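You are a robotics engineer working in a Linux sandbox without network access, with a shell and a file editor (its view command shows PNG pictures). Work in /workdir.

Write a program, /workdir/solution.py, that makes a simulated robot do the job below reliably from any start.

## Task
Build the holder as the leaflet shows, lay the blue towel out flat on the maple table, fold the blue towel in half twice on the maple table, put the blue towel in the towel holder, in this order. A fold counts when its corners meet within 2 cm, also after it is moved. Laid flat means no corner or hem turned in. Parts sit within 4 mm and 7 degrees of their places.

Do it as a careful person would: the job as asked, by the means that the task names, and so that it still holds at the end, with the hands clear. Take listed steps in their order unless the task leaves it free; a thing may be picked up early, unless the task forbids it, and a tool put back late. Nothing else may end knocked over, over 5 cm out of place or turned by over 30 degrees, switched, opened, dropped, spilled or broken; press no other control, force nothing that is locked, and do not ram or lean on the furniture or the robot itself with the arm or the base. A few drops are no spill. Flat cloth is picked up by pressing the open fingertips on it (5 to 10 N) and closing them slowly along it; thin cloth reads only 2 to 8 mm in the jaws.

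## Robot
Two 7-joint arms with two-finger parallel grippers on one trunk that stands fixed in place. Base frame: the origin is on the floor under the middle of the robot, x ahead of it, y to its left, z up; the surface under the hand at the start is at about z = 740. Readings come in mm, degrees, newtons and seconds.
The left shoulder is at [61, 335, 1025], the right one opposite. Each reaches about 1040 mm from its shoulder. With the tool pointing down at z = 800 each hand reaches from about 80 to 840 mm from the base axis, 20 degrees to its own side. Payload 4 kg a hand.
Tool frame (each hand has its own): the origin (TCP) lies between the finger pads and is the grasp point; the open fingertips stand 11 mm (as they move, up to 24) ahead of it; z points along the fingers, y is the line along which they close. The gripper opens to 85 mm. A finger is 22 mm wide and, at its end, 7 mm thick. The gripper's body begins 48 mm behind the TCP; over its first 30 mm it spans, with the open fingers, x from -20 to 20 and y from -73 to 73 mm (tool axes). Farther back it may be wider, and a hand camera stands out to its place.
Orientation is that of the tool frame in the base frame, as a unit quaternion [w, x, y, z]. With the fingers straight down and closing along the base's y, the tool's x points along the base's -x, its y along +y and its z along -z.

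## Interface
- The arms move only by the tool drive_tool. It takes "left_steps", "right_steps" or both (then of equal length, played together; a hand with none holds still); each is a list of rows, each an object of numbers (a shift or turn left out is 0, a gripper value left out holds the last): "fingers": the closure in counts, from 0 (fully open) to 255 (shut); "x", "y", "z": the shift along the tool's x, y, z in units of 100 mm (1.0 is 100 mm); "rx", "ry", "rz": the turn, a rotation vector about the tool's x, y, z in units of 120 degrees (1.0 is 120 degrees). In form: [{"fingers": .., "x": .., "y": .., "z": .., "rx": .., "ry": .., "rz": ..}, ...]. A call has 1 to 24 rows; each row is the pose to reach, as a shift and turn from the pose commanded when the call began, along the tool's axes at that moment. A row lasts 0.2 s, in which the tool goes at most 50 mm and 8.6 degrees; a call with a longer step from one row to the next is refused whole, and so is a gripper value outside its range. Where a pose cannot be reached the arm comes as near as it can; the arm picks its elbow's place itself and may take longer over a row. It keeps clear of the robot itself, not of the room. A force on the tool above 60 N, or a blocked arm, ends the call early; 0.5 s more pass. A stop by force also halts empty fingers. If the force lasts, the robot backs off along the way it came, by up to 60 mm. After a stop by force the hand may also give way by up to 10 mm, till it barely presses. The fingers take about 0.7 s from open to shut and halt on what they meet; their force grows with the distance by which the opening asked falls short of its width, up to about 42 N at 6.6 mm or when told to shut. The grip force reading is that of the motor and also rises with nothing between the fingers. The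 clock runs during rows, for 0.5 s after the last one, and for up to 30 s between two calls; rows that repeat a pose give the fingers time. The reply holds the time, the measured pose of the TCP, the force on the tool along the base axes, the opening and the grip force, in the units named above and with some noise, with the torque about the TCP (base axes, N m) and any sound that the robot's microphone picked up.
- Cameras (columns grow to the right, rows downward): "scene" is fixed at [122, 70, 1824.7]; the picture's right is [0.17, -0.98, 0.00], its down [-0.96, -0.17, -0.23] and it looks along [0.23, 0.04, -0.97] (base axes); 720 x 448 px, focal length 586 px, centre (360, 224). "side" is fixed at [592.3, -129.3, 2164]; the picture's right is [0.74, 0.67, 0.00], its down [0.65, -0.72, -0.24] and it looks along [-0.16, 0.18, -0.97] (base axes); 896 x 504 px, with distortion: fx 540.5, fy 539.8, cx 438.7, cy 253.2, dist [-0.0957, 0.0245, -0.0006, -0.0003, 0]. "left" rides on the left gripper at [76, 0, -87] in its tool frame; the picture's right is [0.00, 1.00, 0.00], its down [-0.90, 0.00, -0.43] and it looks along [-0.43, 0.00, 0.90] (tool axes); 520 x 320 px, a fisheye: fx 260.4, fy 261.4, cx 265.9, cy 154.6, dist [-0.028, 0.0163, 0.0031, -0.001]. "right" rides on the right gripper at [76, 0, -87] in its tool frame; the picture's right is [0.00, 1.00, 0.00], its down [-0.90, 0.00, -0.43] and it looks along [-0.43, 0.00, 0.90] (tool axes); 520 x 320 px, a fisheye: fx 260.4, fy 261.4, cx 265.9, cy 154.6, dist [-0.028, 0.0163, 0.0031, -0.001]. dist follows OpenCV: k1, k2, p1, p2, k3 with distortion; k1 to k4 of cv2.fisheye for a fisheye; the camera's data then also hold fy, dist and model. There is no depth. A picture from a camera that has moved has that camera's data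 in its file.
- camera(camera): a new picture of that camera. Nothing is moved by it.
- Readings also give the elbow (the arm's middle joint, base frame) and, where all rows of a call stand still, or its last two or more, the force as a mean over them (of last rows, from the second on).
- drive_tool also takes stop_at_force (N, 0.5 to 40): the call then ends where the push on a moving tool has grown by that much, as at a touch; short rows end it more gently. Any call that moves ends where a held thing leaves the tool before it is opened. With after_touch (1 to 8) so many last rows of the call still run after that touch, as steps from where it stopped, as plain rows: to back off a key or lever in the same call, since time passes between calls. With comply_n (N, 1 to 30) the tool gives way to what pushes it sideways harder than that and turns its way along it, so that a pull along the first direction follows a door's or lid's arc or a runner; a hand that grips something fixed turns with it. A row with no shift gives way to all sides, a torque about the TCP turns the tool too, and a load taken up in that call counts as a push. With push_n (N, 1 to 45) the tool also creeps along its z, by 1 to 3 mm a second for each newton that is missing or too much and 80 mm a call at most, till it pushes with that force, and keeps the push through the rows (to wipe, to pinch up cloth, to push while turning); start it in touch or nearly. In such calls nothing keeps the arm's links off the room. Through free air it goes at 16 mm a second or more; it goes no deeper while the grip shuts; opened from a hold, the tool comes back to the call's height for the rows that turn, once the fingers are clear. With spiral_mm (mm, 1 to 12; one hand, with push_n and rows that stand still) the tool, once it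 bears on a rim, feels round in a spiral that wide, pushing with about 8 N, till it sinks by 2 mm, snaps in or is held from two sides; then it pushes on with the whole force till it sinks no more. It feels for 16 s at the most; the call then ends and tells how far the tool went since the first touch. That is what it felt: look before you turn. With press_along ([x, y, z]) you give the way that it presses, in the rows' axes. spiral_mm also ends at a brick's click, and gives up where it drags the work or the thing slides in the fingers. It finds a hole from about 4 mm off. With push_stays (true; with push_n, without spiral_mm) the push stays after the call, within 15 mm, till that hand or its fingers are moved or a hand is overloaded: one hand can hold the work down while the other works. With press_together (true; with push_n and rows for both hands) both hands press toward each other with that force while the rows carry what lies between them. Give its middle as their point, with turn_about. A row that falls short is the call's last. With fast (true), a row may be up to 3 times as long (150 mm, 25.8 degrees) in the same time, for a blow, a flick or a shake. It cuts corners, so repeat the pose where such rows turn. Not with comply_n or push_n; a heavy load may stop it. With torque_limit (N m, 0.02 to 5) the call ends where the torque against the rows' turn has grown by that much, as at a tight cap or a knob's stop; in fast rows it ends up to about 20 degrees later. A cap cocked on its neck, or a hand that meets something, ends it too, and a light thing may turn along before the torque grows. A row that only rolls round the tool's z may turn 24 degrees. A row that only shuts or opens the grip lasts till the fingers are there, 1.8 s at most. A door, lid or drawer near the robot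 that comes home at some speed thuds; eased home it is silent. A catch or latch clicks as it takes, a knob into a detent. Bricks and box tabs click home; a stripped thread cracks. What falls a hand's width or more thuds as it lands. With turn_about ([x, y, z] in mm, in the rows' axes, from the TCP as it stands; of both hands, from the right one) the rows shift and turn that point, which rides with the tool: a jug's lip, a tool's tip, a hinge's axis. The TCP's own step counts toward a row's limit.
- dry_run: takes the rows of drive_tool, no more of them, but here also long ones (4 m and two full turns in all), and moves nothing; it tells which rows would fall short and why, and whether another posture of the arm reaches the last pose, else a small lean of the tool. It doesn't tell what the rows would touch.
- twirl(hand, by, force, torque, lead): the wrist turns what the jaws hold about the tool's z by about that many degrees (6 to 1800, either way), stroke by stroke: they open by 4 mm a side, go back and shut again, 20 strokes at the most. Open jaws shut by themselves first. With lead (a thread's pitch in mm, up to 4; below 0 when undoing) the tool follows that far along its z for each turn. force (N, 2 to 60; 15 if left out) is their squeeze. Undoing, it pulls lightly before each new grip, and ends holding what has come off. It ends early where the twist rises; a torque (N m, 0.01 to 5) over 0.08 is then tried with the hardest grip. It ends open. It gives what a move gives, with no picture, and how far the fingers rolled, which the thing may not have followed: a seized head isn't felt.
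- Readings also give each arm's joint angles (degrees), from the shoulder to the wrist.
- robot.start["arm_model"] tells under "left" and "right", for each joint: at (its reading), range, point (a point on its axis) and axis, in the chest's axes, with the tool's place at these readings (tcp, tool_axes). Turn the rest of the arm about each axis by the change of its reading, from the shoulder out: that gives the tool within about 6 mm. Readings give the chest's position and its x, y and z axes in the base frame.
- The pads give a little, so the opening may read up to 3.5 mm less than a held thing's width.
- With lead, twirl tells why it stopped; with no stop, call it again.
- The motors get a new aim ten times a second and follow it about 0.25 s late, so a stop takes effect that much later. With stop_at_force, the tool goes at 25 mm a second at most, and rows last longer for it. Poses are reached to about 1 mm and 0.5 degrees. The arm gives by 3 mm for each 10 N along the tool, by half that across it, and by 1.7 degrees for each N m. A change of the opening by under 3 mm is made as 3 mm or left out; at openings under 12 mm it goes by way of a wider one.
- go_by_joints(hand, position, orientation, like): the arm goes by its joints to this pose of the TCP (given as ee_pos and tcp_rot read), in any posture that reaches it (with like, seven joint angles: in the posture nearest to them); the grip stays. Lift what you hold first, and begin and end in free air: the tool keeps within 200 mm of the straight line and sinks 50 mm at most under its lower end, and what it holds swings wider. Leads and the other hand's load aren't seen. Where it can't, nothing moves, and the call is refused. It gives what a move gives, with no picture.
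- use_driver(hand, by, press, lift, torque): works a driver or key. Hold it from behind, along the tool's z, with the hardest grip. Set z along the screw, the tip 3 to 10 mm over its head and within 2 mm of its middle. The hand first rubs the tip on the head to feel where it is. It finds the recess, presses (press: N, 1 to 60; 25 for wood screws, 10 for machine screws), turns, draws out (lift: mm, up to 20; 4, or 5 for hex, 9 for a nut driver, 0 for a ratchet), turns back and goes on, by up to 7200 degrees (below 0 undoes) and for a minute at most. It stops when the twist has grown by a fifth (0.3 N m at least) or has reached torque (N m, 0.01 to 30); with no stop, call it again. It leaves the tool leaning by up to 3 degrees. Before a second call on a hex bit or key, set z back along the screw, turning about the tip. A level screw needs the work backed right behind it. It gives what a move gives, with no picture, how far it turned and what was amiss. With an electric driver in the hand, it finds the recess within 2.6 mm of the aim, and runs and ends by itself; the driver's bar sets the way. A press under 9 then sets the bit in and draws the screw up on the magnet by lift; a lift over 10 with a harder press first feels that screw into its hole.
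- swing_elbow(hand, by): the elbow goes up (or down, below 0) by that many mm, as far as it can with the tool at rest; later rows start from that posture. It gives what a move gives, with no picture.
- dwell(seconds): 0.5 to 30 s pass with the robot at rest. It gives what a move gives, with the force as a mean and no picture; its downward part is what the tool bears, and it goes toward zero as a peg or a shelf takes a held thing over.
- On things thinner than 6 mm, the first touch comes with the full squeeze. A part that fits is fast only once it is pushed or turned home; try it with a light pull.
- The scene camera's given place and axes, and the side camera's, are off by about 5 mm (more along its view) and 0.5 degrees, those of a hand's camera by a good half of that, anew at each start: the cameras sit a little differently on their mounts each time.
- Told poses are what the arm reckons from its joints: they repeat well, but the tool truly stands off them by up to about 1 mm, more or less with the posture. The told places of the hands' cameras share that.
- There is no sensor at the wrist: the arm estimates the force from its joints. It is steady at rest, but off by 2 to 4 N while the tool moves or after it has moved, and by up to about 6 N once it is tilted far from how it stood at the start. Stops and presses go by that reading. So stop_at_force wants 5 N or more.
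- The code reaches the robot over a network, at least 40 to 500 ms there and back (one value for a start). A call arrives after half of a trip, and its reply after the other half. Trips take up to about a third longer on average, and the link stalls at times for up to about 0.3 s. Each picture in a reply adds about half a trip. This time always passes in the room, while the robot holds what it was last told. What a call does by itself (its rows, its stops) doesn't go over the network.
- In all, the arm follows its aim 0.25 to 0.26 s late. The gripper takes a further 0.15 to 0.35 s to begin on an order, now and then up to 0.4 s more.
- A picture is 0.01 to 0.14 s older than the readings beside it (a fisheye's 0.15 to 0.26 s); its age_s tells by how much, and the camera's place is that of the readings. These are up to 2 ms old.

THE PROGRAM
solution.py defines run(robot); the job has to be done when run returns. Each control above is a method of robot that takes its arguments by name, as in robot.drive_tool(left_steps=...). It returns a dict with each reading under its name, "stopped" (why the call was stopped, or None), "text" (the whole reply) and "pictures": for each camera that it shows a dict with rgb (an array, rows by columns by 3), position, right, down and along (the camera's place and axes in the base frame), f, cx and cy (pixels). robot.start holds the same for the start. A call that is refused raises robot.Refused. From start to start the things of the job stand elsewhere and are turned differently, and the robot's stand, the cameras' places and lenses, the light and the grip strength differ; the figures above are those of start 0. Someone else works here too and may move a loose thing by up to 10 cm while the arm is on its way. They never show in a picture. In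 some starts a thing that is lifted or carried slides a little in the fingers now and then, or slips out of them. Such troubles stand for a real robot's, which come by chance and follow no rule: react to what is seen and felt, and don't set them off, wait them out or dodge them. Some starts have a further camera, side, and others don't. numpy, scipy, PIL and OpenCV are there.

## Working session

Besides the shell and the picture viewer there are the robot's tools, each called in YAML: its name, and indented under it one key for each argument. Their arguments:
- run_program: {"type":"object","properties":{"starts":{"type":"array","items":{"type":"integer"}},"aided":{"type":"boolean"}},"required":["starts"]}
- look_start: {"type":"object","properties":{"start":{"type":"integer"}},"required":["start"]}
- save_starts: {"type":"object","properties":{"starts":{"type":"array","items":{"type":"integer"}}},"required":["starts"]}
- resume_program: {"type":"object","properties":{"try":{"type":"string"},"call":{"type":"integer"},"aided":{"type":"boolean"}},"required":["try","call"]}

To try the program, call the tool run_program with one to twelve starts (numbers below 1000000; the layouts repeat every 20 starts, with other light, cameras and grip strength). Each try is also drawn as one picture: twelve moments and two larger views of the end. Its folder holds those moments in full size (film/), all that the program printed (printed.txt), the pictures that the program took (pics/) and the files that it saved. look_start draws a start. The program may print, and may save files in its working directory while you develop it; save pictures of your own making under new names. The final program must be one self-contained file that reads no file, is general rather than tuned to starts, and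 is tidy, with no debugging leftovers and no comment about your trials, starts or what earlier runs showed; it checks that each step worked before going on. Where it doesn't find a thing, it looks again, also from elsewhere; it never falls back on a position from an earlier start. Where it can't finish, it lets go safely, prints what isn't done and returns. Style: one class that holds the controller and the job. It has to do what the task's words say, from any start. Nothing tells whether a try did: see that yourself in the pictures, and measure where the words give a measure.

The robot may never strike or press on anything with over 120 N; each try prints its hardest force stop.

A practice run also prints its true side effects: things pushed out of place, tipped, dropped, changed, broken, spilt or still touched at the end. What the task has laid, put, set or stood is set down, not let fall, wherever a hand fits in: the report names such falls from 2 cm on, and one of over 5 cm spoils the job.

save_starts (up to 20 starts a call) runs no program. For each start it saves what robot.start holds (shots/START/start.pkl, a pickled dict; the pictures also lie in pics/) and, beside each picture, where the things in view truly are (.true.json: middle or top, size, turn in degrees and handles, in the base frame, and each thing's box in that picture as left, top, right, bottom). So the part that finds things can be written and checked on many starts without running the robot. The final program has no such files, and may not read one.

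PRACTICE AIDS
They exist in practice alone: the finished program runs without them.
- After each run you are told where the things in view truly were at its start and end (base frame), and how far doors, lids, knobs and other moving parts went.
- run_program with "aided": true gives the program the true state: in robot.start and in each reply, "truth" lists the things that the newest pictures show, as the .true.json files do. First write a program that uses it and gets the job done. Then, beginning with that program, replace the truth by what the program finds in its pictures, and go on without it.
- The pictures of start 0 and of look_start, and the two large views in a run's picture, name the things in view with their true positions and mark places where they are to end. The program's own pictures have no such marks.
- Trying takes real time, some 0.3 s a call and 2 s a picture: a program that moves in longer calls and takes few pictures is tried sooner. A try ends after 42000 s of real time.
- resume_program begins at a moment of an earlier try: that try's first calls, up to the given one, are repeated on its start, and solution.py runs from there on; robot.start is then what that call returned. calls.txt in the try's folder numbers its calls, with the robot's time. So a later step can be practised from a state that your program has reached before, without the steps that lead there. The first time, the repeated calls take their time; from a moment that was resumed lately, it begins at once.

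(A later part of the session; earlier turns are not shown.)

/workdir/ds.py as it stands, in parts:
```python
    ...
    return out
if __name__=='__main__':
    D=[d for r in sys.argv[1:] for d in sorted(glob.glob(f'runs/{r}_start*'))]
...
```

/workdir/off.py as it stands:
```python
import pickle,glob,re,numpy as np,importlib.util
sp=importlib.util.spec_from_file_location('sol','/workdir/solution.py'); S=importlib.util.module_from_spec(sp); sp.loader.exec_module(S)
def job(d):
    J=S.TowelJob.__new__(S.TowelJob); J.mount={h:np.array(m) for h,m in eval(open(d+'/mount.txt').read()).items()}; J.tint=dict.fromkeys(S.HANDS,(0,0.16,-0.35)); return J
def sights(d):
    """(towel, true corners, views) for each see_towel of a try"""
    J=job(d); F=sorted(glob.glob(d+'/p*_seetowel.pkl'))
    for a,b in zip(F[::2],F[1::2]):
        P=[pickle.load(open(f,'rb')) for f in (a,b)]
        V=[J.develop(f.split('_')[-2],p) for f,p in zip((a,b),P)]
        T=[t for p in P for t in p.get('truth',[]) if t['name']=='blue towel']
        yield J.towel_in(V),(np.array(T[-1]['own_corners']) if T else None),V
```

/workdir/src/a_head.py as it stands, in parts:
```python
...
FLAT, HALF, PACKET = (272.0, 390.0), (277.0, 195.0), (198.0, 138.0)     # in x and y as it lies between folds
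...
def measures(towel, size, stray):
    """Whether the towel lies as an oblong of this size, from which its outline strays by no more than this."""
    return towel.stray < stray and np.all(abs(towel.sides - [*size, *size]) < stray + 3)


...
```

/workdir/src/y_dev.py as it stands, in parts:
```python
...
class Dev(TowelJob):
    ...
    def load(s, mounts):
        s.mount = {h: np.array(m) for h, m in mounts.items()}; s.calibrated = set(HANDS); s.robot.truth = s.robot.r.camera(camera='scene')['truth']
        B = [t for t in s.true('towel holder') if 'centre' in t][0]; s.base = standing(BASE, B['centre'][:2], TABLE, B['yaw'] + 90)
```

```bash
cd /workdir && cat > tn.py <<'E'
from off import *
import cv2
R=pickle.load(open('/tmp/ds_078.pkl','rb'))
def messy(r):
    t=r['t']; C=r['C']; D=lambda i,j:np.linalg.norm(C[i]-C[j])
    return r['open']<0.72 and not (abs(D(0,3)-96)<4 and abs(D(1,2)-171)<4) and not S.measures(t,S.HALF,17) and not S.measures(t,S.PACKET,17) and not S.measures(t,S.PACKET[::-1],17)
M=[r for r in R if messy(r)]
if __name__=='__main__':
    print(len(M)); ims=[]
    for r in M[:72]:
        im=np.ascontiguousarray(r['im'][...,::-1]); c=r['t'].middle; px=lambda x,y:(int((c[1]+240-y)/2),int((600-x)/2))
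        for x,y,z in r['C']: cv2.circle(im,px(x,y),3,(0,0,255),-1)
        cv2.putText(im,r['name'],(2,12),0,0.45,(0,0,0),1); ims.append(im)
    ims+=[0*ims[0]]*(-len(ims)%8)
    cv2.imwrite('v/h.png',np.vstack([np.hstack(ims[i:i+8]) for i in range(0,len(ims),8)]))
E
python tn.py
```

```text
114
```

View /workdir/v/h.png

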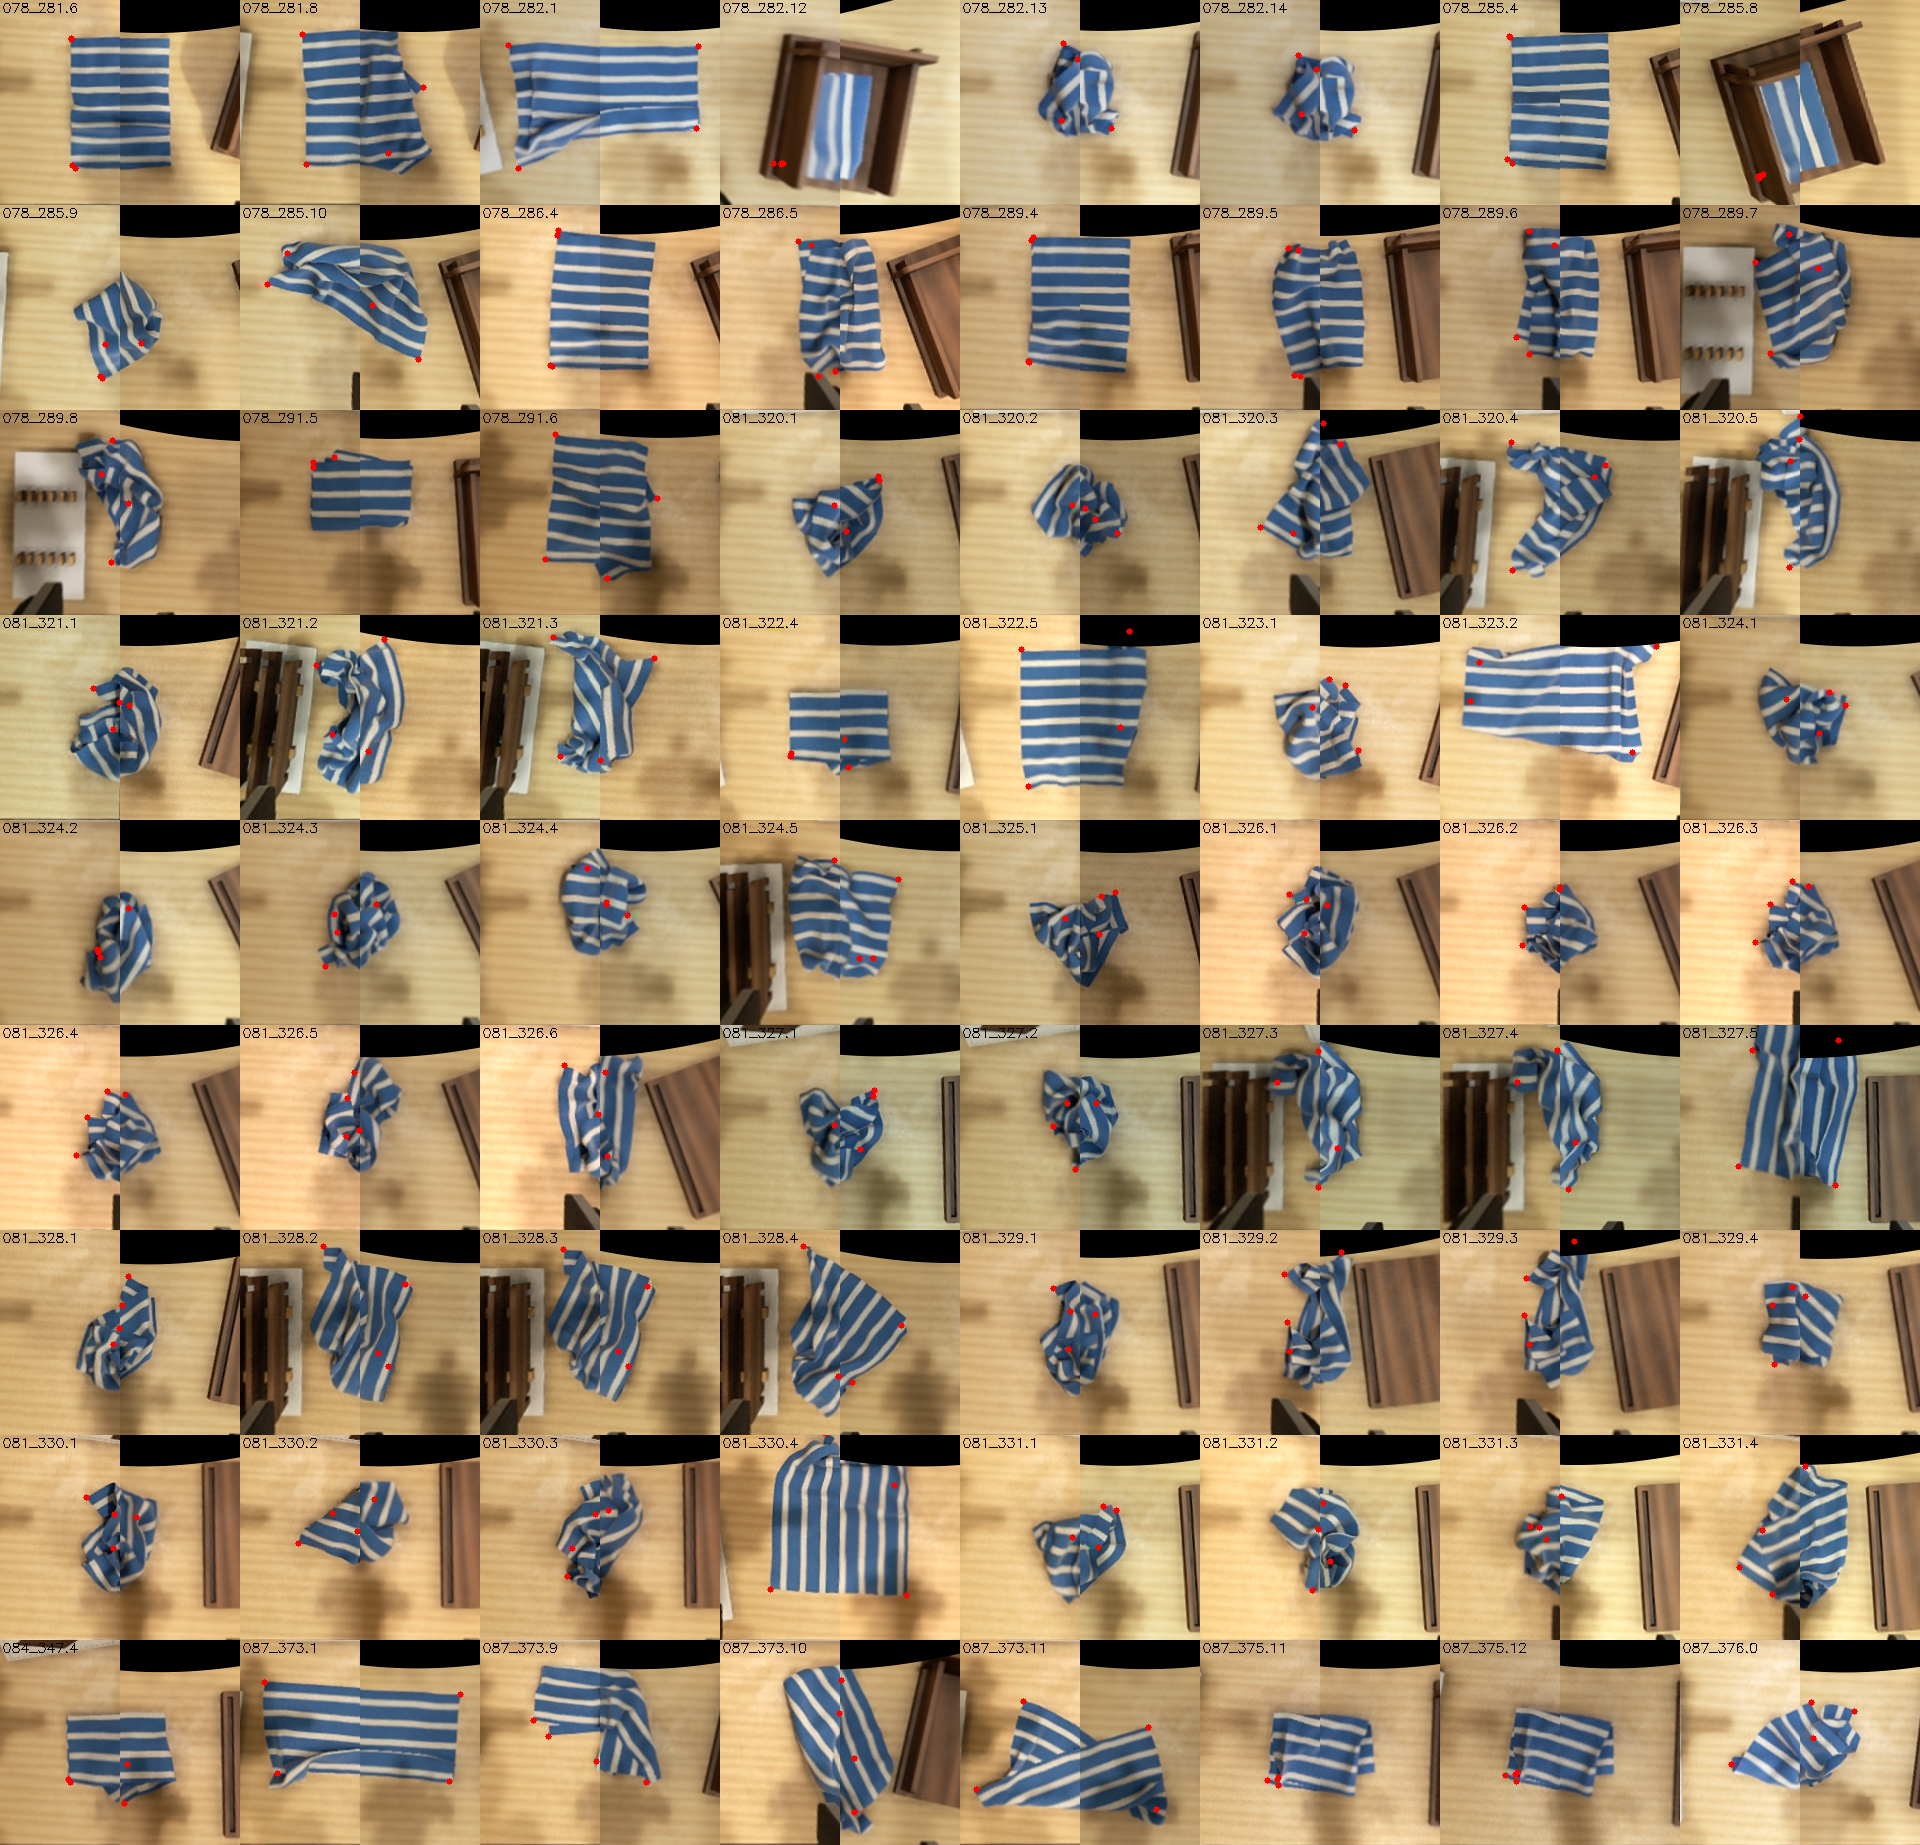

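```bash
cd /workdir; ls; wc -l src/*.py lab2.py e66.py e66n.py mk2.sh mock.py; cat mk2.sh; cat e66.py; cat e66n.py; cat lab2.py
```

```text
base.py
c1.py
cloth0.py
cloth1.py
ds.py
e1.py
e10.py
e11.py
e12.py
e13.py
e14.py
e15.py
e16.py
e17.py
e18.py
e19.py
e2.py
e20.py
e21.py
e22.py
e23.py
e24.py
e25.py
e26.py
e27.py
e28.py
e29.py
e3.py
e30.py
e31.py
e32.py
e33.py
e34.py
e35.py
e36.py
e37.py
e38.py
e39.py
e4.py
e40.py
e41.py
e42.py
e43.py
e44.py
e45.py
e46.py
e47.py
e48.py
e49.py
e5.py
e50.py
e51.py
e52.py
e53.py
e54.py
e55.py
e56.py
e57.py
e58.py
e59.py
e6.py
e60.py
e61.py
e62.py
e63.py
e64.py
e65.py
e66.py
e66n.py
e7.py
e8.py
e9.py
f2.py
jl.py
l2.py
lab.py
lab2.py
lg.py
lib0.py
m1.py
m2.py
mk.sh
mk2.sh
mkl.sh
mkr.sh
mock.py
mont.py
motion.py
nb.py
nc.py
nd.py
off.py
old
p2.py
p3.py
pics
pk.py
q.sh
r0.py
r1.py
r2.py
runs
sh.py
shots
sim
solution.py
src
st.py
start0
sv.sh
t1.py
t10.py
t11.py
t12.py
t13.py
t14.py
t15.py
t16.py
t17.py
t18.py
t19.py
t2.py
t20.py
t21.py
t22.py
t23.py
t24.py
t25.py
t26.py
t27.py
t28.py
t29.py
t3.py
t30.py
t31.py
t32.py
t33.py
t34.py
t35.py
t36.py
t37.py
t38.py
t39.py
t4.py
t5.py
t6.py
t7.py
t8.py
t9.py
tc.py
th.py
tk.py
tn.py
ts.sh
tv.py
tw.py
tz.py
v
vt.py
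  354 src/a_head.py
  232 src/b_move.py
  149 src/c_see.py
  319 src/d_build.py
  345 src/e_towel.py
   56 src/y_dev.py
   21 lab2.py
    5 e66.py
    5 e66n.py
    2 mk2.sh
   88 mock.py
 1576 total
#!/bin/bash
cd /workdir; cat src/[a-x]_*.py src/y_dev.py lab2.py $1 > solution.py; python -c "import solution"
def run(robot):
    J = Batch(Spy(robot)); k = J.layout() if J.robot.truth else 0
    J.BIAS, J.ROLL = v = [((3, 5), 30), ((0, 2), 30), ((3, 8), 30), ((5, 5), 22)][k % 4]; J.limit = 2700
    open('V.txt', 'w').write(repr(v))
    with suppress(TimeoutError): J.run()
def run(robot):
    J = Batch(Spy(robot)); k = J.layout() if J.robot.truth else 0
    J.BIAS, J.ROLL = v = [((3, 5), 30), ((0, 2), 30), ((3, 8), 30), ((5, 5), 22)][k % 4]; J.limit = 2700; J.assemble = False
    open('V.txt', 'w').write(repr(v))
    with suppress(TimeoutError): J.run()
class Batch(Dev):
    ims = []; stage = ''; limit = 3300; assemble = True
    def note(s, tag, extra='', T=None):
        if not s.robot.truth: return
        T = [t for t in (T or s.robot.r.camera(camera='scene')['truth']) if t['name'] == 'blue towel']
        with open('note.txt', 'a') as o: print(repr((tag, s.robot.calls, T[0]['own_corners'] if T else None, [s.width(h) for h in HANDS], T[0]['top_z'] if T else 0, extra)), file=o)
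    def pic(s, tag, hand='left'): s.robot.camera(hand); s.note('pic', (tag, s.robot.n), s.robot.truth)
    def cn(s, tag):
        if s.stage in '234' and tag in ('closed', 'hung', 'low') or s.stage + tag in ('4over', '4free', '2tent'): s.note(s.stage + tag)
        if s.stage == '2' and tag in ('tent', 'lifted') or s.stage in '34' and tag == 'closed': s.pic(s.stage + tag)
    def begin(s, stage, t):
        s.stage = stage
        s.note('at' + stage, t and (round(t.stray), t.sides.round().tolist()), s.robot.truth); s.say('BEGIN ' + stage, [])
        if time.time() - s.robot.T > s.limit and stage not in '245' and s.robot.truth: raise TimeoutError
    def find_slat(s, *a):
        if time.time() - s.robot.T > s.limit and s.robot.truth: raise TimeoutError
        return Dev.find_slat(s, *a)
    def build_holder(s):
        if s.assemble: Dev.build_holder(s); s.say('BUILT', [])
        else: [s.calibrate(hand) for hand in ('right', 'left')]
        open('mount.txt', 'w').write(repr({h: m.tolist() for h, m in s.mount.items()}))
```

```bash
cd /workdir; cat src/a_head.py src/b_move.py
```

```text
"""Build the towel holder, lay the towel flat, fold it twice and put it in the holder.

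Lengths are in mm, angles in degrees and forces in N, in the robot's base frame. A hand's pose is
(x, y, z, yaw, pitch, roll), where x, y, z is the place of its shut fingertips. Everything is found
with the two hand cameras, which are first calibrated on the holder's base.
"""
from contextlib import suppress
from itertools import chain, combinations, permutations, product
from types import SimpleNamespace

import cv2
import numpy as np
from scipy.optimize import differential_evolution
from scipy.spatial.transform import Rotation

HANDS = {'left': 1, 'right': -1}                 # each with the sign of y on its side
TABLE = 740.0                   # height of the table top
EDGE = 195.0                    # x of its near edge
TIP = 24.0                      # shut fingertips ahead of the TCP
WRIST = 309.0                   # wrist behind the TCP
UPPER_ARM, FOREARM = 421.0, 314.0
REACH = (268.0, 705.0)          # wrist distances from the shoulder that the arms manage
OPEN = 85.0                     # the jaws' widest opening
CLEAR = 900.0                   # fingertip height for going from place to place
CARRY = 843.0                   # height of a carried slat's lower edge

BASE = (284.0, 224.0, 19.0)     # parts as length, width, height
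SIDE = (260.0, 10.0, 60.0)
CROSS = (236.0, 10.0, 68.0)
GROOVE = (261.8, 11.8, 12.0)
GROOVE_OFFSET = 98.0            # grooves from the base's middle line
NOTCH_OFFSET = 110.0            # a side slat's notch from its middle
BITE = 36.0                     # how far the fingertips reach down a slat
SEARCH = (0, 1.3, -1.3, 2.6, -2.6, 3.9, -3.9, 5.2, -5.2)    # offsets at which a seat is felt for

TOWEL = (390.0, 270.0)
STRIPES = 38.6                  # the pitch of its white stripes, which run lengthwise
MARGINS = (23.5, 13.5)          # the first stripe's middle from either long hem
FLAT, HALF, PACKET = (272.0, 390.0), (277.0, 195.0), (198.0, 138.0)     # in x and y as it lies between folds
PINCH = 48.0                    # the opening from which a ridge of cloth is pinched up
ANY_LAYER, TOP_LAYER = (PINCH, 0, 0), (36, 20, 7)       # pinches as opening, pause and rise
INSET = 12.0                    # how far inside a hem the middle of a fingertip goes

CELL = 2.0                      # the top view's grid covers the table within reach
GRID = np.stack(np.meshgrid(np.arange(150, 720, CELL), np.arange(-560, 800, CELL), indexing='ij'), -1)


def unit(v):
    return np.asarray(v, float) / (np.linalg.norm(v, axis=-1, keepdims=True) + 1e-12)


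def heading(angle):
    return np.array([np.cos(np.radians(angle)), np.sin(np.radians(angle))])


def bearing(v):
    return float(np.degrees(np.arctan2(v[1], v[0])))


def wrap(angle, about=0.0, period=360.0):
    return about + (angle - about + period / 2) % period - period / 2


def angle_between(axes, others):
    return np.degrees(Rotation.from_matrix(axes.T @ others).magnitude())


def pose(place, yaw, pitch=0.0, roll=0.0):
    return np.array([*place, yaw, pitch, roll], float)


def frame(yaw, pitch=0.0, roll=0.0):
    """Tool axes: pitch leans the fingers about their closing line, roll leans them along it."""
    return Rotation.from_euler('ZXY', [yaw, roll, 180 - pitch], degrees=True).as_matrix()


def one_row(origin, start, place, axes):
    """The place and axes, or as much of the way to them as one row may go."""
    shift, turn = place - origin, Rotation.from_matrix(start.T @ axes).as_rotvec(degrees=True)
    share = 1 / max(1, np.linalg.norm(shift) / 49.5, np.linalg.norm(turn) / 8.5)
    return origin + share * shift, start @ Rotation.from_rotvec(share * turn, degrees=True).as_matrix()


def drawn_back(width):
    """How far the fingertips stand behind their shut place at this opening."""
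    return 57 * (np.cos(np.radians(6)) - np.sqrt(1 - (width / 114 - 0.1045) ** 2))


def part(size, middle, axes):
    """A box whose axes run along its length, width and height."""
    return SimpleNamespace(size=size, middle=np.array(middle, float), axes=axes, yaw=bearing(axes[:, 0]))


def standing(size, xy, bottom, yaw, tilt=0.0, lean=0.0):
    """A part with its lowest corner at the height bottom; tilt dips its front end, lean turns it about its length."""
    axes = Rotation.from_euler('ZYX', [yaw, tilt, lean], degrees=True).as_matrix()
    return part(size, [*xy, bottom + abs(axes[2]) @ size / 2], axes)


def foot(thing):
    return thing.middle[2] - abs(thing.axes[2]) @ thing.size / 2


def local(thing, along, across=0.0):
    """The xy of a point given in a part's own axes."""
    return thing.middle[:2] + along * heading(thing.yaw) + across * heading(thing.yaw + 90)


def sample(view, image, points):
    """The image's values where these points show in the view; 0 outside the picture."""
    x, y, z = np.moveaxis((points - view.place) @ view.axes, -1, 0)
    radius = np.hypot(x, y) + 1e-9
    angle = np.arctan2(radius, z)
    scale = angle * np.polyval([*view.dist[::-1], 1], np.minimum(angle, 1.4) ** 2) / radius
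    column, row = x * scale * view.focal[0] + view.centre[0], y * scale * view.focal[1] + view.centre[1]
    return cv2.remap(image, np.atleast_2d(column).astype(np.float32), np.atleast_2d(row).astype(np.float32),
                     cv2.INTER_LINEAR).reshape(x.shape + image.shape[2:])


def overhead(view, image, z):
    """The image as a top view of the plane at height z."""
    return sample(view, image, np.dstack([GRID, np.full(GRID.shape[:2], z)]))


def hits(thing, eye, points):
    """Which sight lines from the eye through the points meet the part."""
    axes, half = thing.axes, np.array(thing.size) / 2
    origin, rays = (eye - thing.middle) @ axes, (points - eye) @ axes + 1e-9
    a, b = (-half - origin) / rays, (half - origin) / rays
    return np.minimum(a, b).max(-1) < np.maximum(a, b).min(-1)


def outline(thing, eye):
    """Points on the part's outline as seen from the eye, and unit normals toward the brighter side."""
    axes, half = thing.axes, np.array(thing.size) / 2
    near = (eye - thing.middle) @ axes
    edges = []
    for (i, j), a, b in product(combinations(range(3), 2), (-1, 1), (-1, 1)):
        if (a * near[i] > half[i]) != (b * near[j] > half[j]):
            out = a * np.eye(3)[i] + b * np.eye(3)[j]
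            edges.append((out * half, 3 - i - j, half[3 - i - j], np.zeros(3)))
    if thing.size == BASE:
        for side, (i, j), a in product((-1, 1), ((0, 1), (1, 0)), (-1, 1)):
            middle = np.array([0, side * GROOVE_OFFSET, half[2]])
            edges.append((middle + a * GROOVE[i] / 2 * np.eye(3)[i], j, GROOVE[j] / 2, middle))
    points, normals = [], []
    for middle, k, length, inside in edges:
        steps = np.linspace(3 - length, length - 3, max(2, int(length / 3)))
        normal = unit(np.cross(middle - near, np.eye(3)[k]))
        points.append(middle + steps[:, None] * np.eye(3)[k])
        normals.append(np.tile(normal * np.sign(normal @ (middle - inside)), (len(steps), 1)))
    return np.vstack(points) @ axes.T + thing.middle, np.vstack(normals) @ axes.T


def inside(thing, xy, margin=0.0):
    """Which of the points lie within the part's footprint, grown by the margin."""
    offset = xy - thing.middle[:2]
    return ((abs(offset @ heading(thing.yaw)) < thing.size[0] / 2 + margin)
            & (abs(offset @ heading(thing.yaw + 90)) < thing.size[1] / 2 + margin))


def oblongs(evidence, size, rim, least, step=3):
    """The xy and yaw of oblongs, best first, in a top view that is 1 on them and -1 around them."""
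    reach = int((np.hypot(*size[:2]) / 2 + rim) / CELL) + 1
    offsets = np.moveaxis(np.mgrid[-reach:reach + 1, -reach:reach + 1], 0, -1) * CELL
    yaws, scores = np.arange(-90, 90, step), []
    for yaw in yaws:
        shape = standing(size, (0, 0), 0, yaw)
        inner = inside(shape, offsets)
        outer = inside(shape, offsets, rim) & ~inner
        kernel = (inner / inner.sum() - outer / outer.sum()).astype(np.float32) / 2
        scores.append(cv2.filter2D(evidence, -1, kernel, borderType=cv2.BORDER_CONSTANT))
    score, yaw = np.max(scores, 0), yaws[np.argmax(scores, 0)]
    while score.max() > least:
        at = np.unravel_index(score.argmax(), score.shape)
        yield GRID[at], float(yaw[at])
        score[inside(standing(size, GRID[at], 0, yaw[at]), GRID, rim)] = 0


def likeness(states, size, views):
    """How well slats match the unexplained walnut and edges in the views; a state holds standing's numbers."""
    half, unit_axes = np.array(size) / 2, np.eye(3)
    edges = [(a * unit_axes[i], b * unit_axes[j], step * unit_axes[3 - i - j], weight)
             for (i, j), steps, weight in (((1, 2), np.linspace(-0.75, 0.75, 8), 1), ((0, 2), [0], 3),
                                           ((0, 1), [-0.35, 0.35], 2))
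             for a, b, step in product((-1, 1), (-1, 1), steps)]
    first, second, steps, weights = map(np.array, zip(*edges))
    rim, out = (first + second + steps) * half, 2.5 * (first + second)
    rounded = (second[:, 2] > 0) & ((first[:, 0] < 0) | (first[:, 0] > 0) & (size == CROSS))
    rim[rounded] -= 1.1 * out[rounded]
    core = np.array(list(product(np.linspace(-0.9, 0.9, 6), [0], (-0.7, 0, 0.7)))) * half
    axes = Rotation.from_euler('ZYX', states[:, 3:], degrees=True).as_matrix()
    middles = states[:, :3] + np.outer(abs(axes[:, 2]) @ half, [0, 0, 1])
    points = middles[:, None] + np.vstack([rim, rim - out, rim + out, core]) @ axes.transpose(0, 2, 1)
    score = 0
    for view in views:
        eye = np.einsum('nij,ni->nj', axes, view.place - middles)
        a, b = (eye @ normals.T > abs(normals) @ half for normals in (first, second))
        on, within, beyond, body = np.split(sample(view, view.unexplained, points), len(rim) * np.arange(1, 4), 1)
        score += (np.average(on[..., 1], 1, (a | b) * weights) + 0.4 * body[..., 0].mean(1)
                  + 0.3 * np.average((within - beyond)[..., 0], 1, (a ^ b) * weights))
    return score / len(views)


def evolve(seeds, size, views):
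    """The score and the slat that evolve from these states."""
    seeds = seeds + np.random.default_rng(0).normal(0, 1.2, (50, 6))
    low, high = seeds.min(0) - [25, 25, 25, 10, 15, 25], seeds.max(0) + [25, 25, 25, 10, 15, 25]
    low[2] = TABLE
    result = differential_evolution(
        lambda states: -likeness(states.T, size, views), list(zip(low, high)), strategy='randtobest1bin', maxiter=200,
        tol=0.002, init=seeds, mutation=(0.4, 0.9), recombination=0.9, polish=False, vectorized=True,
        updating='deferred', seed=0)
    return -result.fun, standing(size, result.x[:2], *result.x[2:])


def best_slat(sizes, views):
    """The score and the slat that match the views best."""
    rng, count, found = np.random.default_rng(0), 4000, []
    walnut = np.mean([overhead(view, view.unexplained[..., 0], TABLE + 35) for view in views], 0)
    cells = GRID[(walnut > 0.25) & (GRID[..., 0] > 220) & (GRID[..., 0] < 560)]
    if len(cells) < 50:
        return 0.0, None
    for leans in (np.zeros(count), np.where(rng.random(count) < 0.5, 90, rng.uniform(20, 160, count))):
        yaws = np.where(rng.random(count) < 0.5, rng.normal(0, 12, count), rng.uniform(-90, 90, count))
        seeds = np.column_stack([rng.choice(cells, count), TABLE + rng.choice([0, 12, 19, 28, 67], count),
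                                 yaws, np.zeros(count), leans])
        seeds = seeds[np.argsort(-likeness(seeds, sizes[0], views))[:50]]
        found += [evolve(seeds, size, views) for size in set(sizes)]
    slat = notched(max(found, key=lambda pair: pair[0])[1], views)
    angles = Rotation.from_matrix(slat.axes).as_euler('ZYX', degrees=True)
    return evolve(np.array([*slat.middle[:2], foot(slat), *angles]), slat.size, views)


def notched(slat, views):
    """The slat with its axes turned so that its notches are where the views show them."""
    places, edge = ([NOTCH_OFFSET], 1) if slat.size == SIDE else ([-GROOVE_OFFSET, GROOVE_OFFSET], -1)
    spots = [((0, 0, edge), (0, 0, edge * slat.size[2] / 2))]
    spots += [((0, side, 0), (0, 5 * side, edge * (slat.size[2] / 2 - depth))) for side in (-1, 1) for depth in (6, 16)]
    scores = {}
    for flip in ((1, 1, 1), (-1, -1, 1), (1, -1, -1), (-1, 1, -1)):
        axes, scores[flip] = slat.axes * flip, 0.0
        for view, along, (normal, spot) in product(views, places, spots):
            lines = np.add.outer([along, 0.7 * along], np.arange(-8, 9, 1.0))[..., None] * [1, 0, 0] + spot
            points = slat.middle + lines @ axes.T
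            notch, plain = sample(view, view.ridge, points).mean(1)
            facing = unit(view.place - points[0, 8]) @ axes @ normal
            scores[flip] += max(facing, 0) ** 2 * (notch - plain - 0.06) * sample(view, view.free, points).min()
    return part(slat.size, slat.middle, slat.axes * max(scores, key=scores.get))


def disc(cells):
    return cv2.getStructuringElement(cv2.MORPH_ELLIPSE, (cells, cells))


def read(image, xy):
    """A top view's values at these places."""
    cells = np.clip(np.rint((xy - GRID[0, 0]) / CELL).astype(int), 0, np.array(image.shape) - 1)
    return image[cells[..., 0], cells[..., 1]]


def own_corners(towel):
    """The places on the towel's outline that look most like its own corners, with the ways of the long and short hem."""
    patch = np.array(list(product((5, 13, 21, 29), np.arange(3, 40, 3.0))))
    rim = np.array([(-6, b) for b in range(-6, 37, 6)] + [(a, -6) for a in range(0, 25, 6)], float)
    found = []
    for yaw, turn in product(range(0, 360, 6), (90, -90)):
        ways = np.array([heading(yaw), heading(yaw + turn)])
        places = towel.outline[:, None] + patch @ ways
        blue, white = read(towel.blue, places), read(towel.white, places)
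        bare = 1 - read(towel.cloth, towel.outline[:, None] + rim @ ways).mean(1)
        for margin in MARGINS:
            off = abs(wrap(patch[:, 1] - margin, 0, STRIPES))
            scores = blue[:, (off > 10) & (patch[:, 1] > 4)].mean(1) * white[:, off < 5].mean(1) * bare ** 2
            found += [(scores[i], i, ways) for i in np.argsort(-scores)[:40]]
    corners = []
    for score, i, ways in sorted(found, key=lambda entry: -entry[0]):
        if len(corners) < 6 and all(np.linalg.norm(towel.outline[i] - corner.xy) > 30 for corner in corners):
            corners.append(SimpleNamespace(xy=towel.outline[i], hems=ways, score=score))
    return corners


def hems(towel):
    """For each hem that starts at a likely corner: its length, how far it shows, and its two ends.

    An end has its xy, its score, and the ways along the hem and into the cloth.
    """
    corners = own_corners(towel)
    for length, order in zip(TOWEL, (1, -1)):
        ends = [SimpleNamespace(xy=corner.xy, score=corner.score, along=corner.hems[::order][0], into=corner.hems[::order][1])
                for corner in corners]
        for end in ends:
            runs = (towel.outline - end.xy) @ end.along - 0.6 * abs((towel.outline - end.xy) @ end.into)
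< truncated lines 294-325 >
...ne strays by no more than this."""
    return towel.stray < stray and np.all(abs(towel.sides - [*size, *size]) < stray + 3)


def striped_middle(towel, xy, across):
    """The point near xy that the top layer's stripes show to be midway between its long hems."""
    offsets = (GRID - xy) @ across
    near = (towel.cloth > 0) & (abs((GRID - xy) @ [-across[1], across[0]]) < 55) & (abs(offsets) < 2.5 * STRIPES)
    wave = (towel.white[near] - towel.white[near].mean()) @ np.exp(2j * np.pi * offsets[near] / STRIPES)
    stripe = np.angle(wave) * STRIPES / (2 * np.pi) + 1.4
    return xy + across * (stripe - np.sign(stripe - 2) * (MARGINS[0] - MARGINS[1]) / 2)


def crease_grips(towel, right, left, insets, yaws, splays):
    """The hands' poses at both ends of a line across the towel, in that line's own axes; its middle and its bearing."""
    middle, turn = (right + left) / 2, bearing(left - right)
    along, across = ((towel.outline - middle) @ heading(turn + angle) for angle in (0, 90))
    return {hand: pose([along[(abs(across) < 26) & (side * along > 0)].mean() - side * inset, 0,
                        TABLE + 11 * abs(heading(splay)[1])], yaw, -side * splay * heading(yaw)[0])
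            for (hand, side), inset, yaw, splay in zip(HANDS.items(), insets, yaws, splays)}, middle, turn


def placed(grips, xy, turn, up=0.0, roll=0.0):
    """The grips' poses for a crease through xy at this bearing, the wrists leaning to its left by roll."""
    return {hand: pose([*(xy + grip[0] * heading(turn)), grip[2] + up], turn + grip[3], grip[4], -roll * heading(grip[3])[0])
            for hand, grip in grips.items()}


class TowelJob:
    """The controller and the job."""

    def __init__(self, robot):
        self.robot, self.reading = robot, robot.start
        self.shoulder = {hand: np.array(robot.start['chest position']) + [61, side * 335, 0] for hand, side in HANDS.items()}
        self.mount = {hand: np.zeros(6) for hand in HANDS}      # each camera's error in shift and turn
        self.calibrated = set()
        self.tint = dict.fromkeys(HANDS, (0, 0.16, -0.35))      # the most table each camera has seen, and its colour
        self.at, self.sent = {}, {}                             # last aim as a pose, and as TCP place and axes
        self.held = {}                                          # the opening under which a hand has lost its load
        self.base = None
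        self.seated = []                                        # the places that hold their slat
        self.lane = None                                        # the free table's range in y, beside the holder
        self.lifted = []                                        # the ways into the cloth from the hems lifted so far
        self.ply = 0.0                                          # what the left jaws read on a ridge of one layer
        for hand in HANDS:
            self.sync(hand)

    # ------------------------------------------------------------------ moving

    def axes(self, hand):
        return Rotation.from_quat(np.roll(self.reading[hand + '_tcp_rot'], -1)).as_matrix()

    def tip(self, hand):
        return self.reading[hand + '_ee_pos'] + TIP * self.axes(hand)[:, 2]

    def width(self, hand):
        return self.reading[hand + '_grip_width']

    def sync(self, hand):
        """Take the measured pose as the aim. The wrist's joint tells which full turn the yaw is in."""
        axes, tip = self.axes(hand), self.tip(hand)
        yaw, roll, pitch = Rotation.from_matrix(axes * [-1, 1, -1]).as_euler('ZXY', degrees=True)
        forearm = tip - (TIP + WRIST) * axes[:, 2] - self.reading[hand + '_elbow']
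        twist = self.reading[hand + '_joint angles'][6] * HANDS[hand]
        self.at[hand] = pose(tip, wrap(yaw, bearing(forearm) - 180 - twist), -pitch, roll)
        self.sent[hand] = tip - TIP * axes[:, 2], axes

    def easy_yaw(self, hand, xy):
        """The yaw at which the wrist is in the middle of its range."""
        return bearing(xy[:2] - self.shoulder[hand][:2]) - 180

    def posture(self, hand, aim):
        """The wrist's bearing and distance from the shoulder, and the lean of an upright arm's upper part."""
        wrist = aim[:3] - (TIP + WRIST) * frame(*aim[3:])[:, 2] - self.shoulder[hand]
        far = np.linalg.norm(wrist)
        lift = np.arccos(np.clip((UPPER_ARM ** 2 + far ** 2 - FOREARM ** 2) / (2 * UPPER_ARM * far), -1, 1))
        return bearing(wrist), far, np.degrees(np.arccos(wrist[2] / far) - lift)

    def reaches(self, hand, aim, margin=3.0):
        """Whether the arm takes this pose with its elbow ahead of the shoulder and the wrist within its turn."""
        toward, far, lean = self.posture(hand, aim)
        return REACH[0] + margin < far < REACH[1] - margin and lean > 9 and 8 < toward - aim[3] < 352

    def vantage(self, hand, xy, height, yaw=None, slant=0.0, above=0.0):
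        """A pose in which the camera, at this height, sees the place this far above the picture's middle."""
        yaw, target = self.easy_yaw(hand, xy) if yaw is None else yaw, np.array([*xy, TABLE + 30])
        for pitch in sorted(range(-55, 16, 4), key=lambda pitch: abs(pitch + 25 - above - slant)):
            sight = frame(yaw, pitch + 25 - above)[:, 2]
            camera = target + sight * (height - target[2]) / sight[2]
            aim = pose(camera - frame(yaw, pitch) @ [76, 0, -87 - TIP], yaw, pitch)
            if self.reaches(hand, aim):
                break
        return aim

    def holding(self, hand, thing, grip):
        """The pose of a hand whose pose in the part's own axes is grip."""
        turned = thing.axes @ frame(*grip[3:]) * [-1, 1, -1]
        yaw, roll, pitch = Rotation.from_matrix(turned).as_euler('ZXY', degrees=True)
        aim = pose(thing.middle + thing.axes @ grip[:3], yaw, -pitch, roll)
        aim[3] = wrap(yaw, self.posture(hand, aim)[0] - 180)
        return aim

    def tool(self, hand, aim):
        """The TCP's place and axes for a pose, leaning as far as the arm's reach demands."""
        axes, arm = frame(*aim[3:]), aim[:3] - self.shoulder[hand]
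        far, long = np.linalg.norm(arm), TIP + WRIST
        least, most = np.arccos(np.clip((far ** 2 + long ** 2 - np.square(REACH)) / (2 * long * far), -1, 1))
        angle = np.arccos(np.clip(axes[:, 2] @ arm / far, -1, 1))
        lean = unit(np.cross(arm, axes[:, 2])) * (np.clip(angle, least, most) - angle)
        axes = Rotation.from_rotvec(lean).as_matrix() @ axes
        return aim[:3] - TIP * axes[:, 2], axes

    def play(self, paths, widths=None, **options):
        """Drive the hands through their poses, one to a row. True if they arrived.

        A load that leaves its hand raises InterruptedError with the place where that happened.
        """
        count = len(next(iter(paths.values())))
        for first in range(0, count, 24):
            span = range(first, min(count, first + 24))
            rows = {hand + '_steps': [] for hand in paths}
            last = dict(self.sent)
            for hand, i in product(paths, span):
                origin, start = self.sent[hand]
                place, axes = last[hand] = one_row(*last[hand], *self.tool(hand, paths[hand][i]))
                turn = Rotation.from_matrix(start.T @ axes).as_rotvec(degrees=True)
                values = np.concatenate([(place - origin) @ start / 100, turn / 120]).tolist()
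                row = dict(zip(('x', 'y', 'z', 'rx', 'ry', 'rz'), values))
                if widths and hand in widths:
                    row['fingers'] = float(np.clip(255 * (1 - np.broadcast_to(widths[hand], count)[i] / OPEN), 0, 255))
                rows[hand + '_steps'].append(row)
            self.reading = self.robot.drive_tool(**rows, **options)
            arrived = [self.arrived(hand, paths[hand][span[-1]], options.get('push_n')) for hand in paths]
            for hand, least in self.held.items():
                if self.width(hand) < least:
                    del self.held[hand]
                    raise InterruptedError(self.tip(hand)[:2])
            if not all(arrived):
                return False
        return True

    def arrived(self, hand, aim, push):
        """Note where a call has left the hand's aim, and tell whether it is the one asked for."""
        place, axes = self.tool(hand, aim)
        measured = np.array(self.reading[hand + '_ee_pos'])
        off, askew = np.linalg.norm(measured - place), angle_between(axes, self.axes(hand))
        if push and askew < 3:
            measured += 0.3 * push * axes[:, 2]         # the arm gives by this much
            self.at[hand], self.sent[hand] = pose(measured + TIP * axes[:, 2], *aim[3:]), (measured, axes)
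        elif self.reading['stopped'] or off > 8 or askew > 3:
            self.sync(hand)
            return False
        else:
            self.at[hand] = aim.copy()
            self.sent[hand] = place if off < 1.5 else measured, axes if askew < 0.7 else self.axes(hand)
        return not self.reading['stopped']

    def trace(self, curve, step=45.0, turn=8.0, hold=0, ease=False, widths=None, **options):
        """Follow a curve, which gives the hands' poses from 0 to 1, in rows of this step and turn."""
        knots = np.linspace(0, 1, 41)
        cost = np.full(40, 1e-6)
        for hand in curve(0):
            tools = [self.tool(hand, curve(u)[hand]) for u in knots]
            cost = np.maximum(cost, [max(np.linalg.norm(b[0] - a[0]) / step, angle_between(a[1], b[1]) / turn)
                                     for a, b in zip(tools, tools[1:])])
        total = np.concatenate([[0], np.cumsum(cost)])
        gains = np.ones(int(np.ceil(total[-1])) + 2 * ease)
        if ease and len(gains) > 4:
            gains[[0, 1, -2, -1]] = 1 / 3, 2 / 3, 2 / 3, 1 / 3
        rows = [curve(u) for u in np.interp(np.cumsum(gains) / gains.sum() * total[-1], total, knots)]
        rows += rows[-1:] * hold
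        return self.play({hand: [row[hand] for row in rows] for hand in rows[0]}, widths, **options)

    def go(self, aims, **options):
        start = {hand: self.at[hand].copy() for hand in aims}
        return self.trace(lambda u: {hand: start[hand] + u * (aims[hand] - start[hand]) for hand in aims}, **options)

    def carry(self, aims, apart=0.0, **options):
        """Take both hands to their poses, turning the line between them and keeping it this long on the way."""
        start = {hand: self.at[hand].copy() for hand in HANDS}
        first, last = ((poses['left'] - poses['right'])[:2] for poses in (start, aims))

        def curve(u):
            gap = (1 - u) * np.linalg.norm(first) + u * np.linalg.norm(last)
            gap += max(0, apart - gap) * min(1, 6 * u, 6 * (1 - u))
            bulge = gap * heading(bearing(first) + u * wrap(bearing(last) - bearing(first))) - (1 - u) * first - u * last
            return {hand: (1 - u) * start[hand] + u * aims[hand] + pose([*(side * bulge / 2), 0], 0)
                    for hand, side in HANDS.items()}
        return self.trace(curve, **options)

    def shift(self, hands, by, **options):
        return self.go({hand: self.at[hand] + pose(by, 0) for hand in hands}, **options)

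    def press(self, hands, force, rows=3, **options):
        """Press along the fingers from where the hands are."""
        return self.play({hand: [self.at[hand]] * rows for hand in hands}, push_n=force, **options)

    def grip(self, hands, width):
        self.held = {hand: least for hand, least in self.held.items() if hand not in hands}
        self.play({hand: [self.at[hand]] * 3 for hand in hands}, {hand: width for hand in hands})

    def untangle(self, hand):
        """Bring an arm whose elbow has gone round the shoulder, or whose wrist has flipped, back to an upright posture."""
        joints = self.reading[hand + '_joint angles']
        if joints[1] > 0 and abs(joints[2]) < 120 and joints[5] > 0:
            return
        aim = pose([430, np.clip(self.at[hand][1], *self.shoulder[hand][1] + [-150, 150]), 980], self.at[hand][3])
        toward, _, lean = self.posture(hand, aim)
        twist = np.clip(toward - 180 - aim[3], -150, 150)
        aim[3] = toward - 180 - twist
        place, axes = self.tool(hand, aim)
        side = HANDS[hand]
        with suppress(self.robot.Refused):
            self.reading = self.robot.go_by_joints(
                hand=hand, position=place.tolist(), orientation=np.roll(Rotation.from_matrix(axes).as_quat(), 1).tolist(),
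                like=[float(-side * toward), float(lean), 0, 95, 0, 70, float(side * twist)])
            self.sync(hand)

    def raise_elbow(self, hand):
        """Swing an elbow that has strayed to the side back over the line from the shoulder to the wrist."""
        aside = heading(self.posture(hand, self.at[hand])[0] + 90)
        if abs((self.reading[hand + '_elbow'] - self.shoulder[hand])[:2] @ aside) > 130:
            with suppress(self.robot.Refused):
                self.reading = self.robot.swing_elbow(hand=hand, by=150)
                self.say('swung ' + hand + str(self.reading[hand + '_elbow']))

    def travel(self, aims, **options):
        """Go to poses by way of a height that clears everything on the table."""
        def lifted(aim):
            return aim + pose([0, 0, max(0, CLEAR - aim[2])], 0)
        for _ in range(3):
            low = {hand: lifted(self.at[hand]) for hand in aims if self.at[hand][2] < CLEAR - 5}
            if low:
                self.go(low)
            for hand in aims:
                self.untangle(hand)
            down = {hand: aim for hand, aim in aims.items() if aim[2] < CLEAR}
            high = {hand: lifted(aim) for hand, aim in aims.items()}
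            there = self.carry(high, 230, **options) if len(high) > 1 else self.go(high, **options)
            if there and (not down or self.go(down)):
                return
        if any(np.linalg.norm(self.at[hand][:3] - aim[:3]) > 80 for hand, aim in aims.items()):
            raise RuntimeError('a hand could not get to its place')

    def use(self, hand):
        """Take the other hand out of this one's way."""
        other, side = ('right', -1) if hand == 'left' else ('left', 1)
        rest = pose([340, side * 560, 960], -180)
        if np.linalg.norm(self.at[other][:3] - rest[:3]) > 10:
            self.travel({other: rest})

    def set_down(self):
        """Lower whatever is still held, over the free table if that is known, and let go."""
        hands, self.held = list(self.held), {}
        if hands:
            xy = np.mean([self.at[hand][:2] for hand in hands], 0)
            if self.lane:
                self.shift(hands, [*(np.clip(xy, (330, self.lane[0] + 60), (520, self.lane[1] - 50)) - xy), 0])
            self.shift(hands, [0, 0, TABLE + 5 - min(self.at[hand][2] for hand in hands)], step=10, stop_at_force=9)
        for hand in HANDS:
            if self.at[hand][2] < CLEAR or hand in hands:
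                self.let_go(hand, self.width(hand))
```

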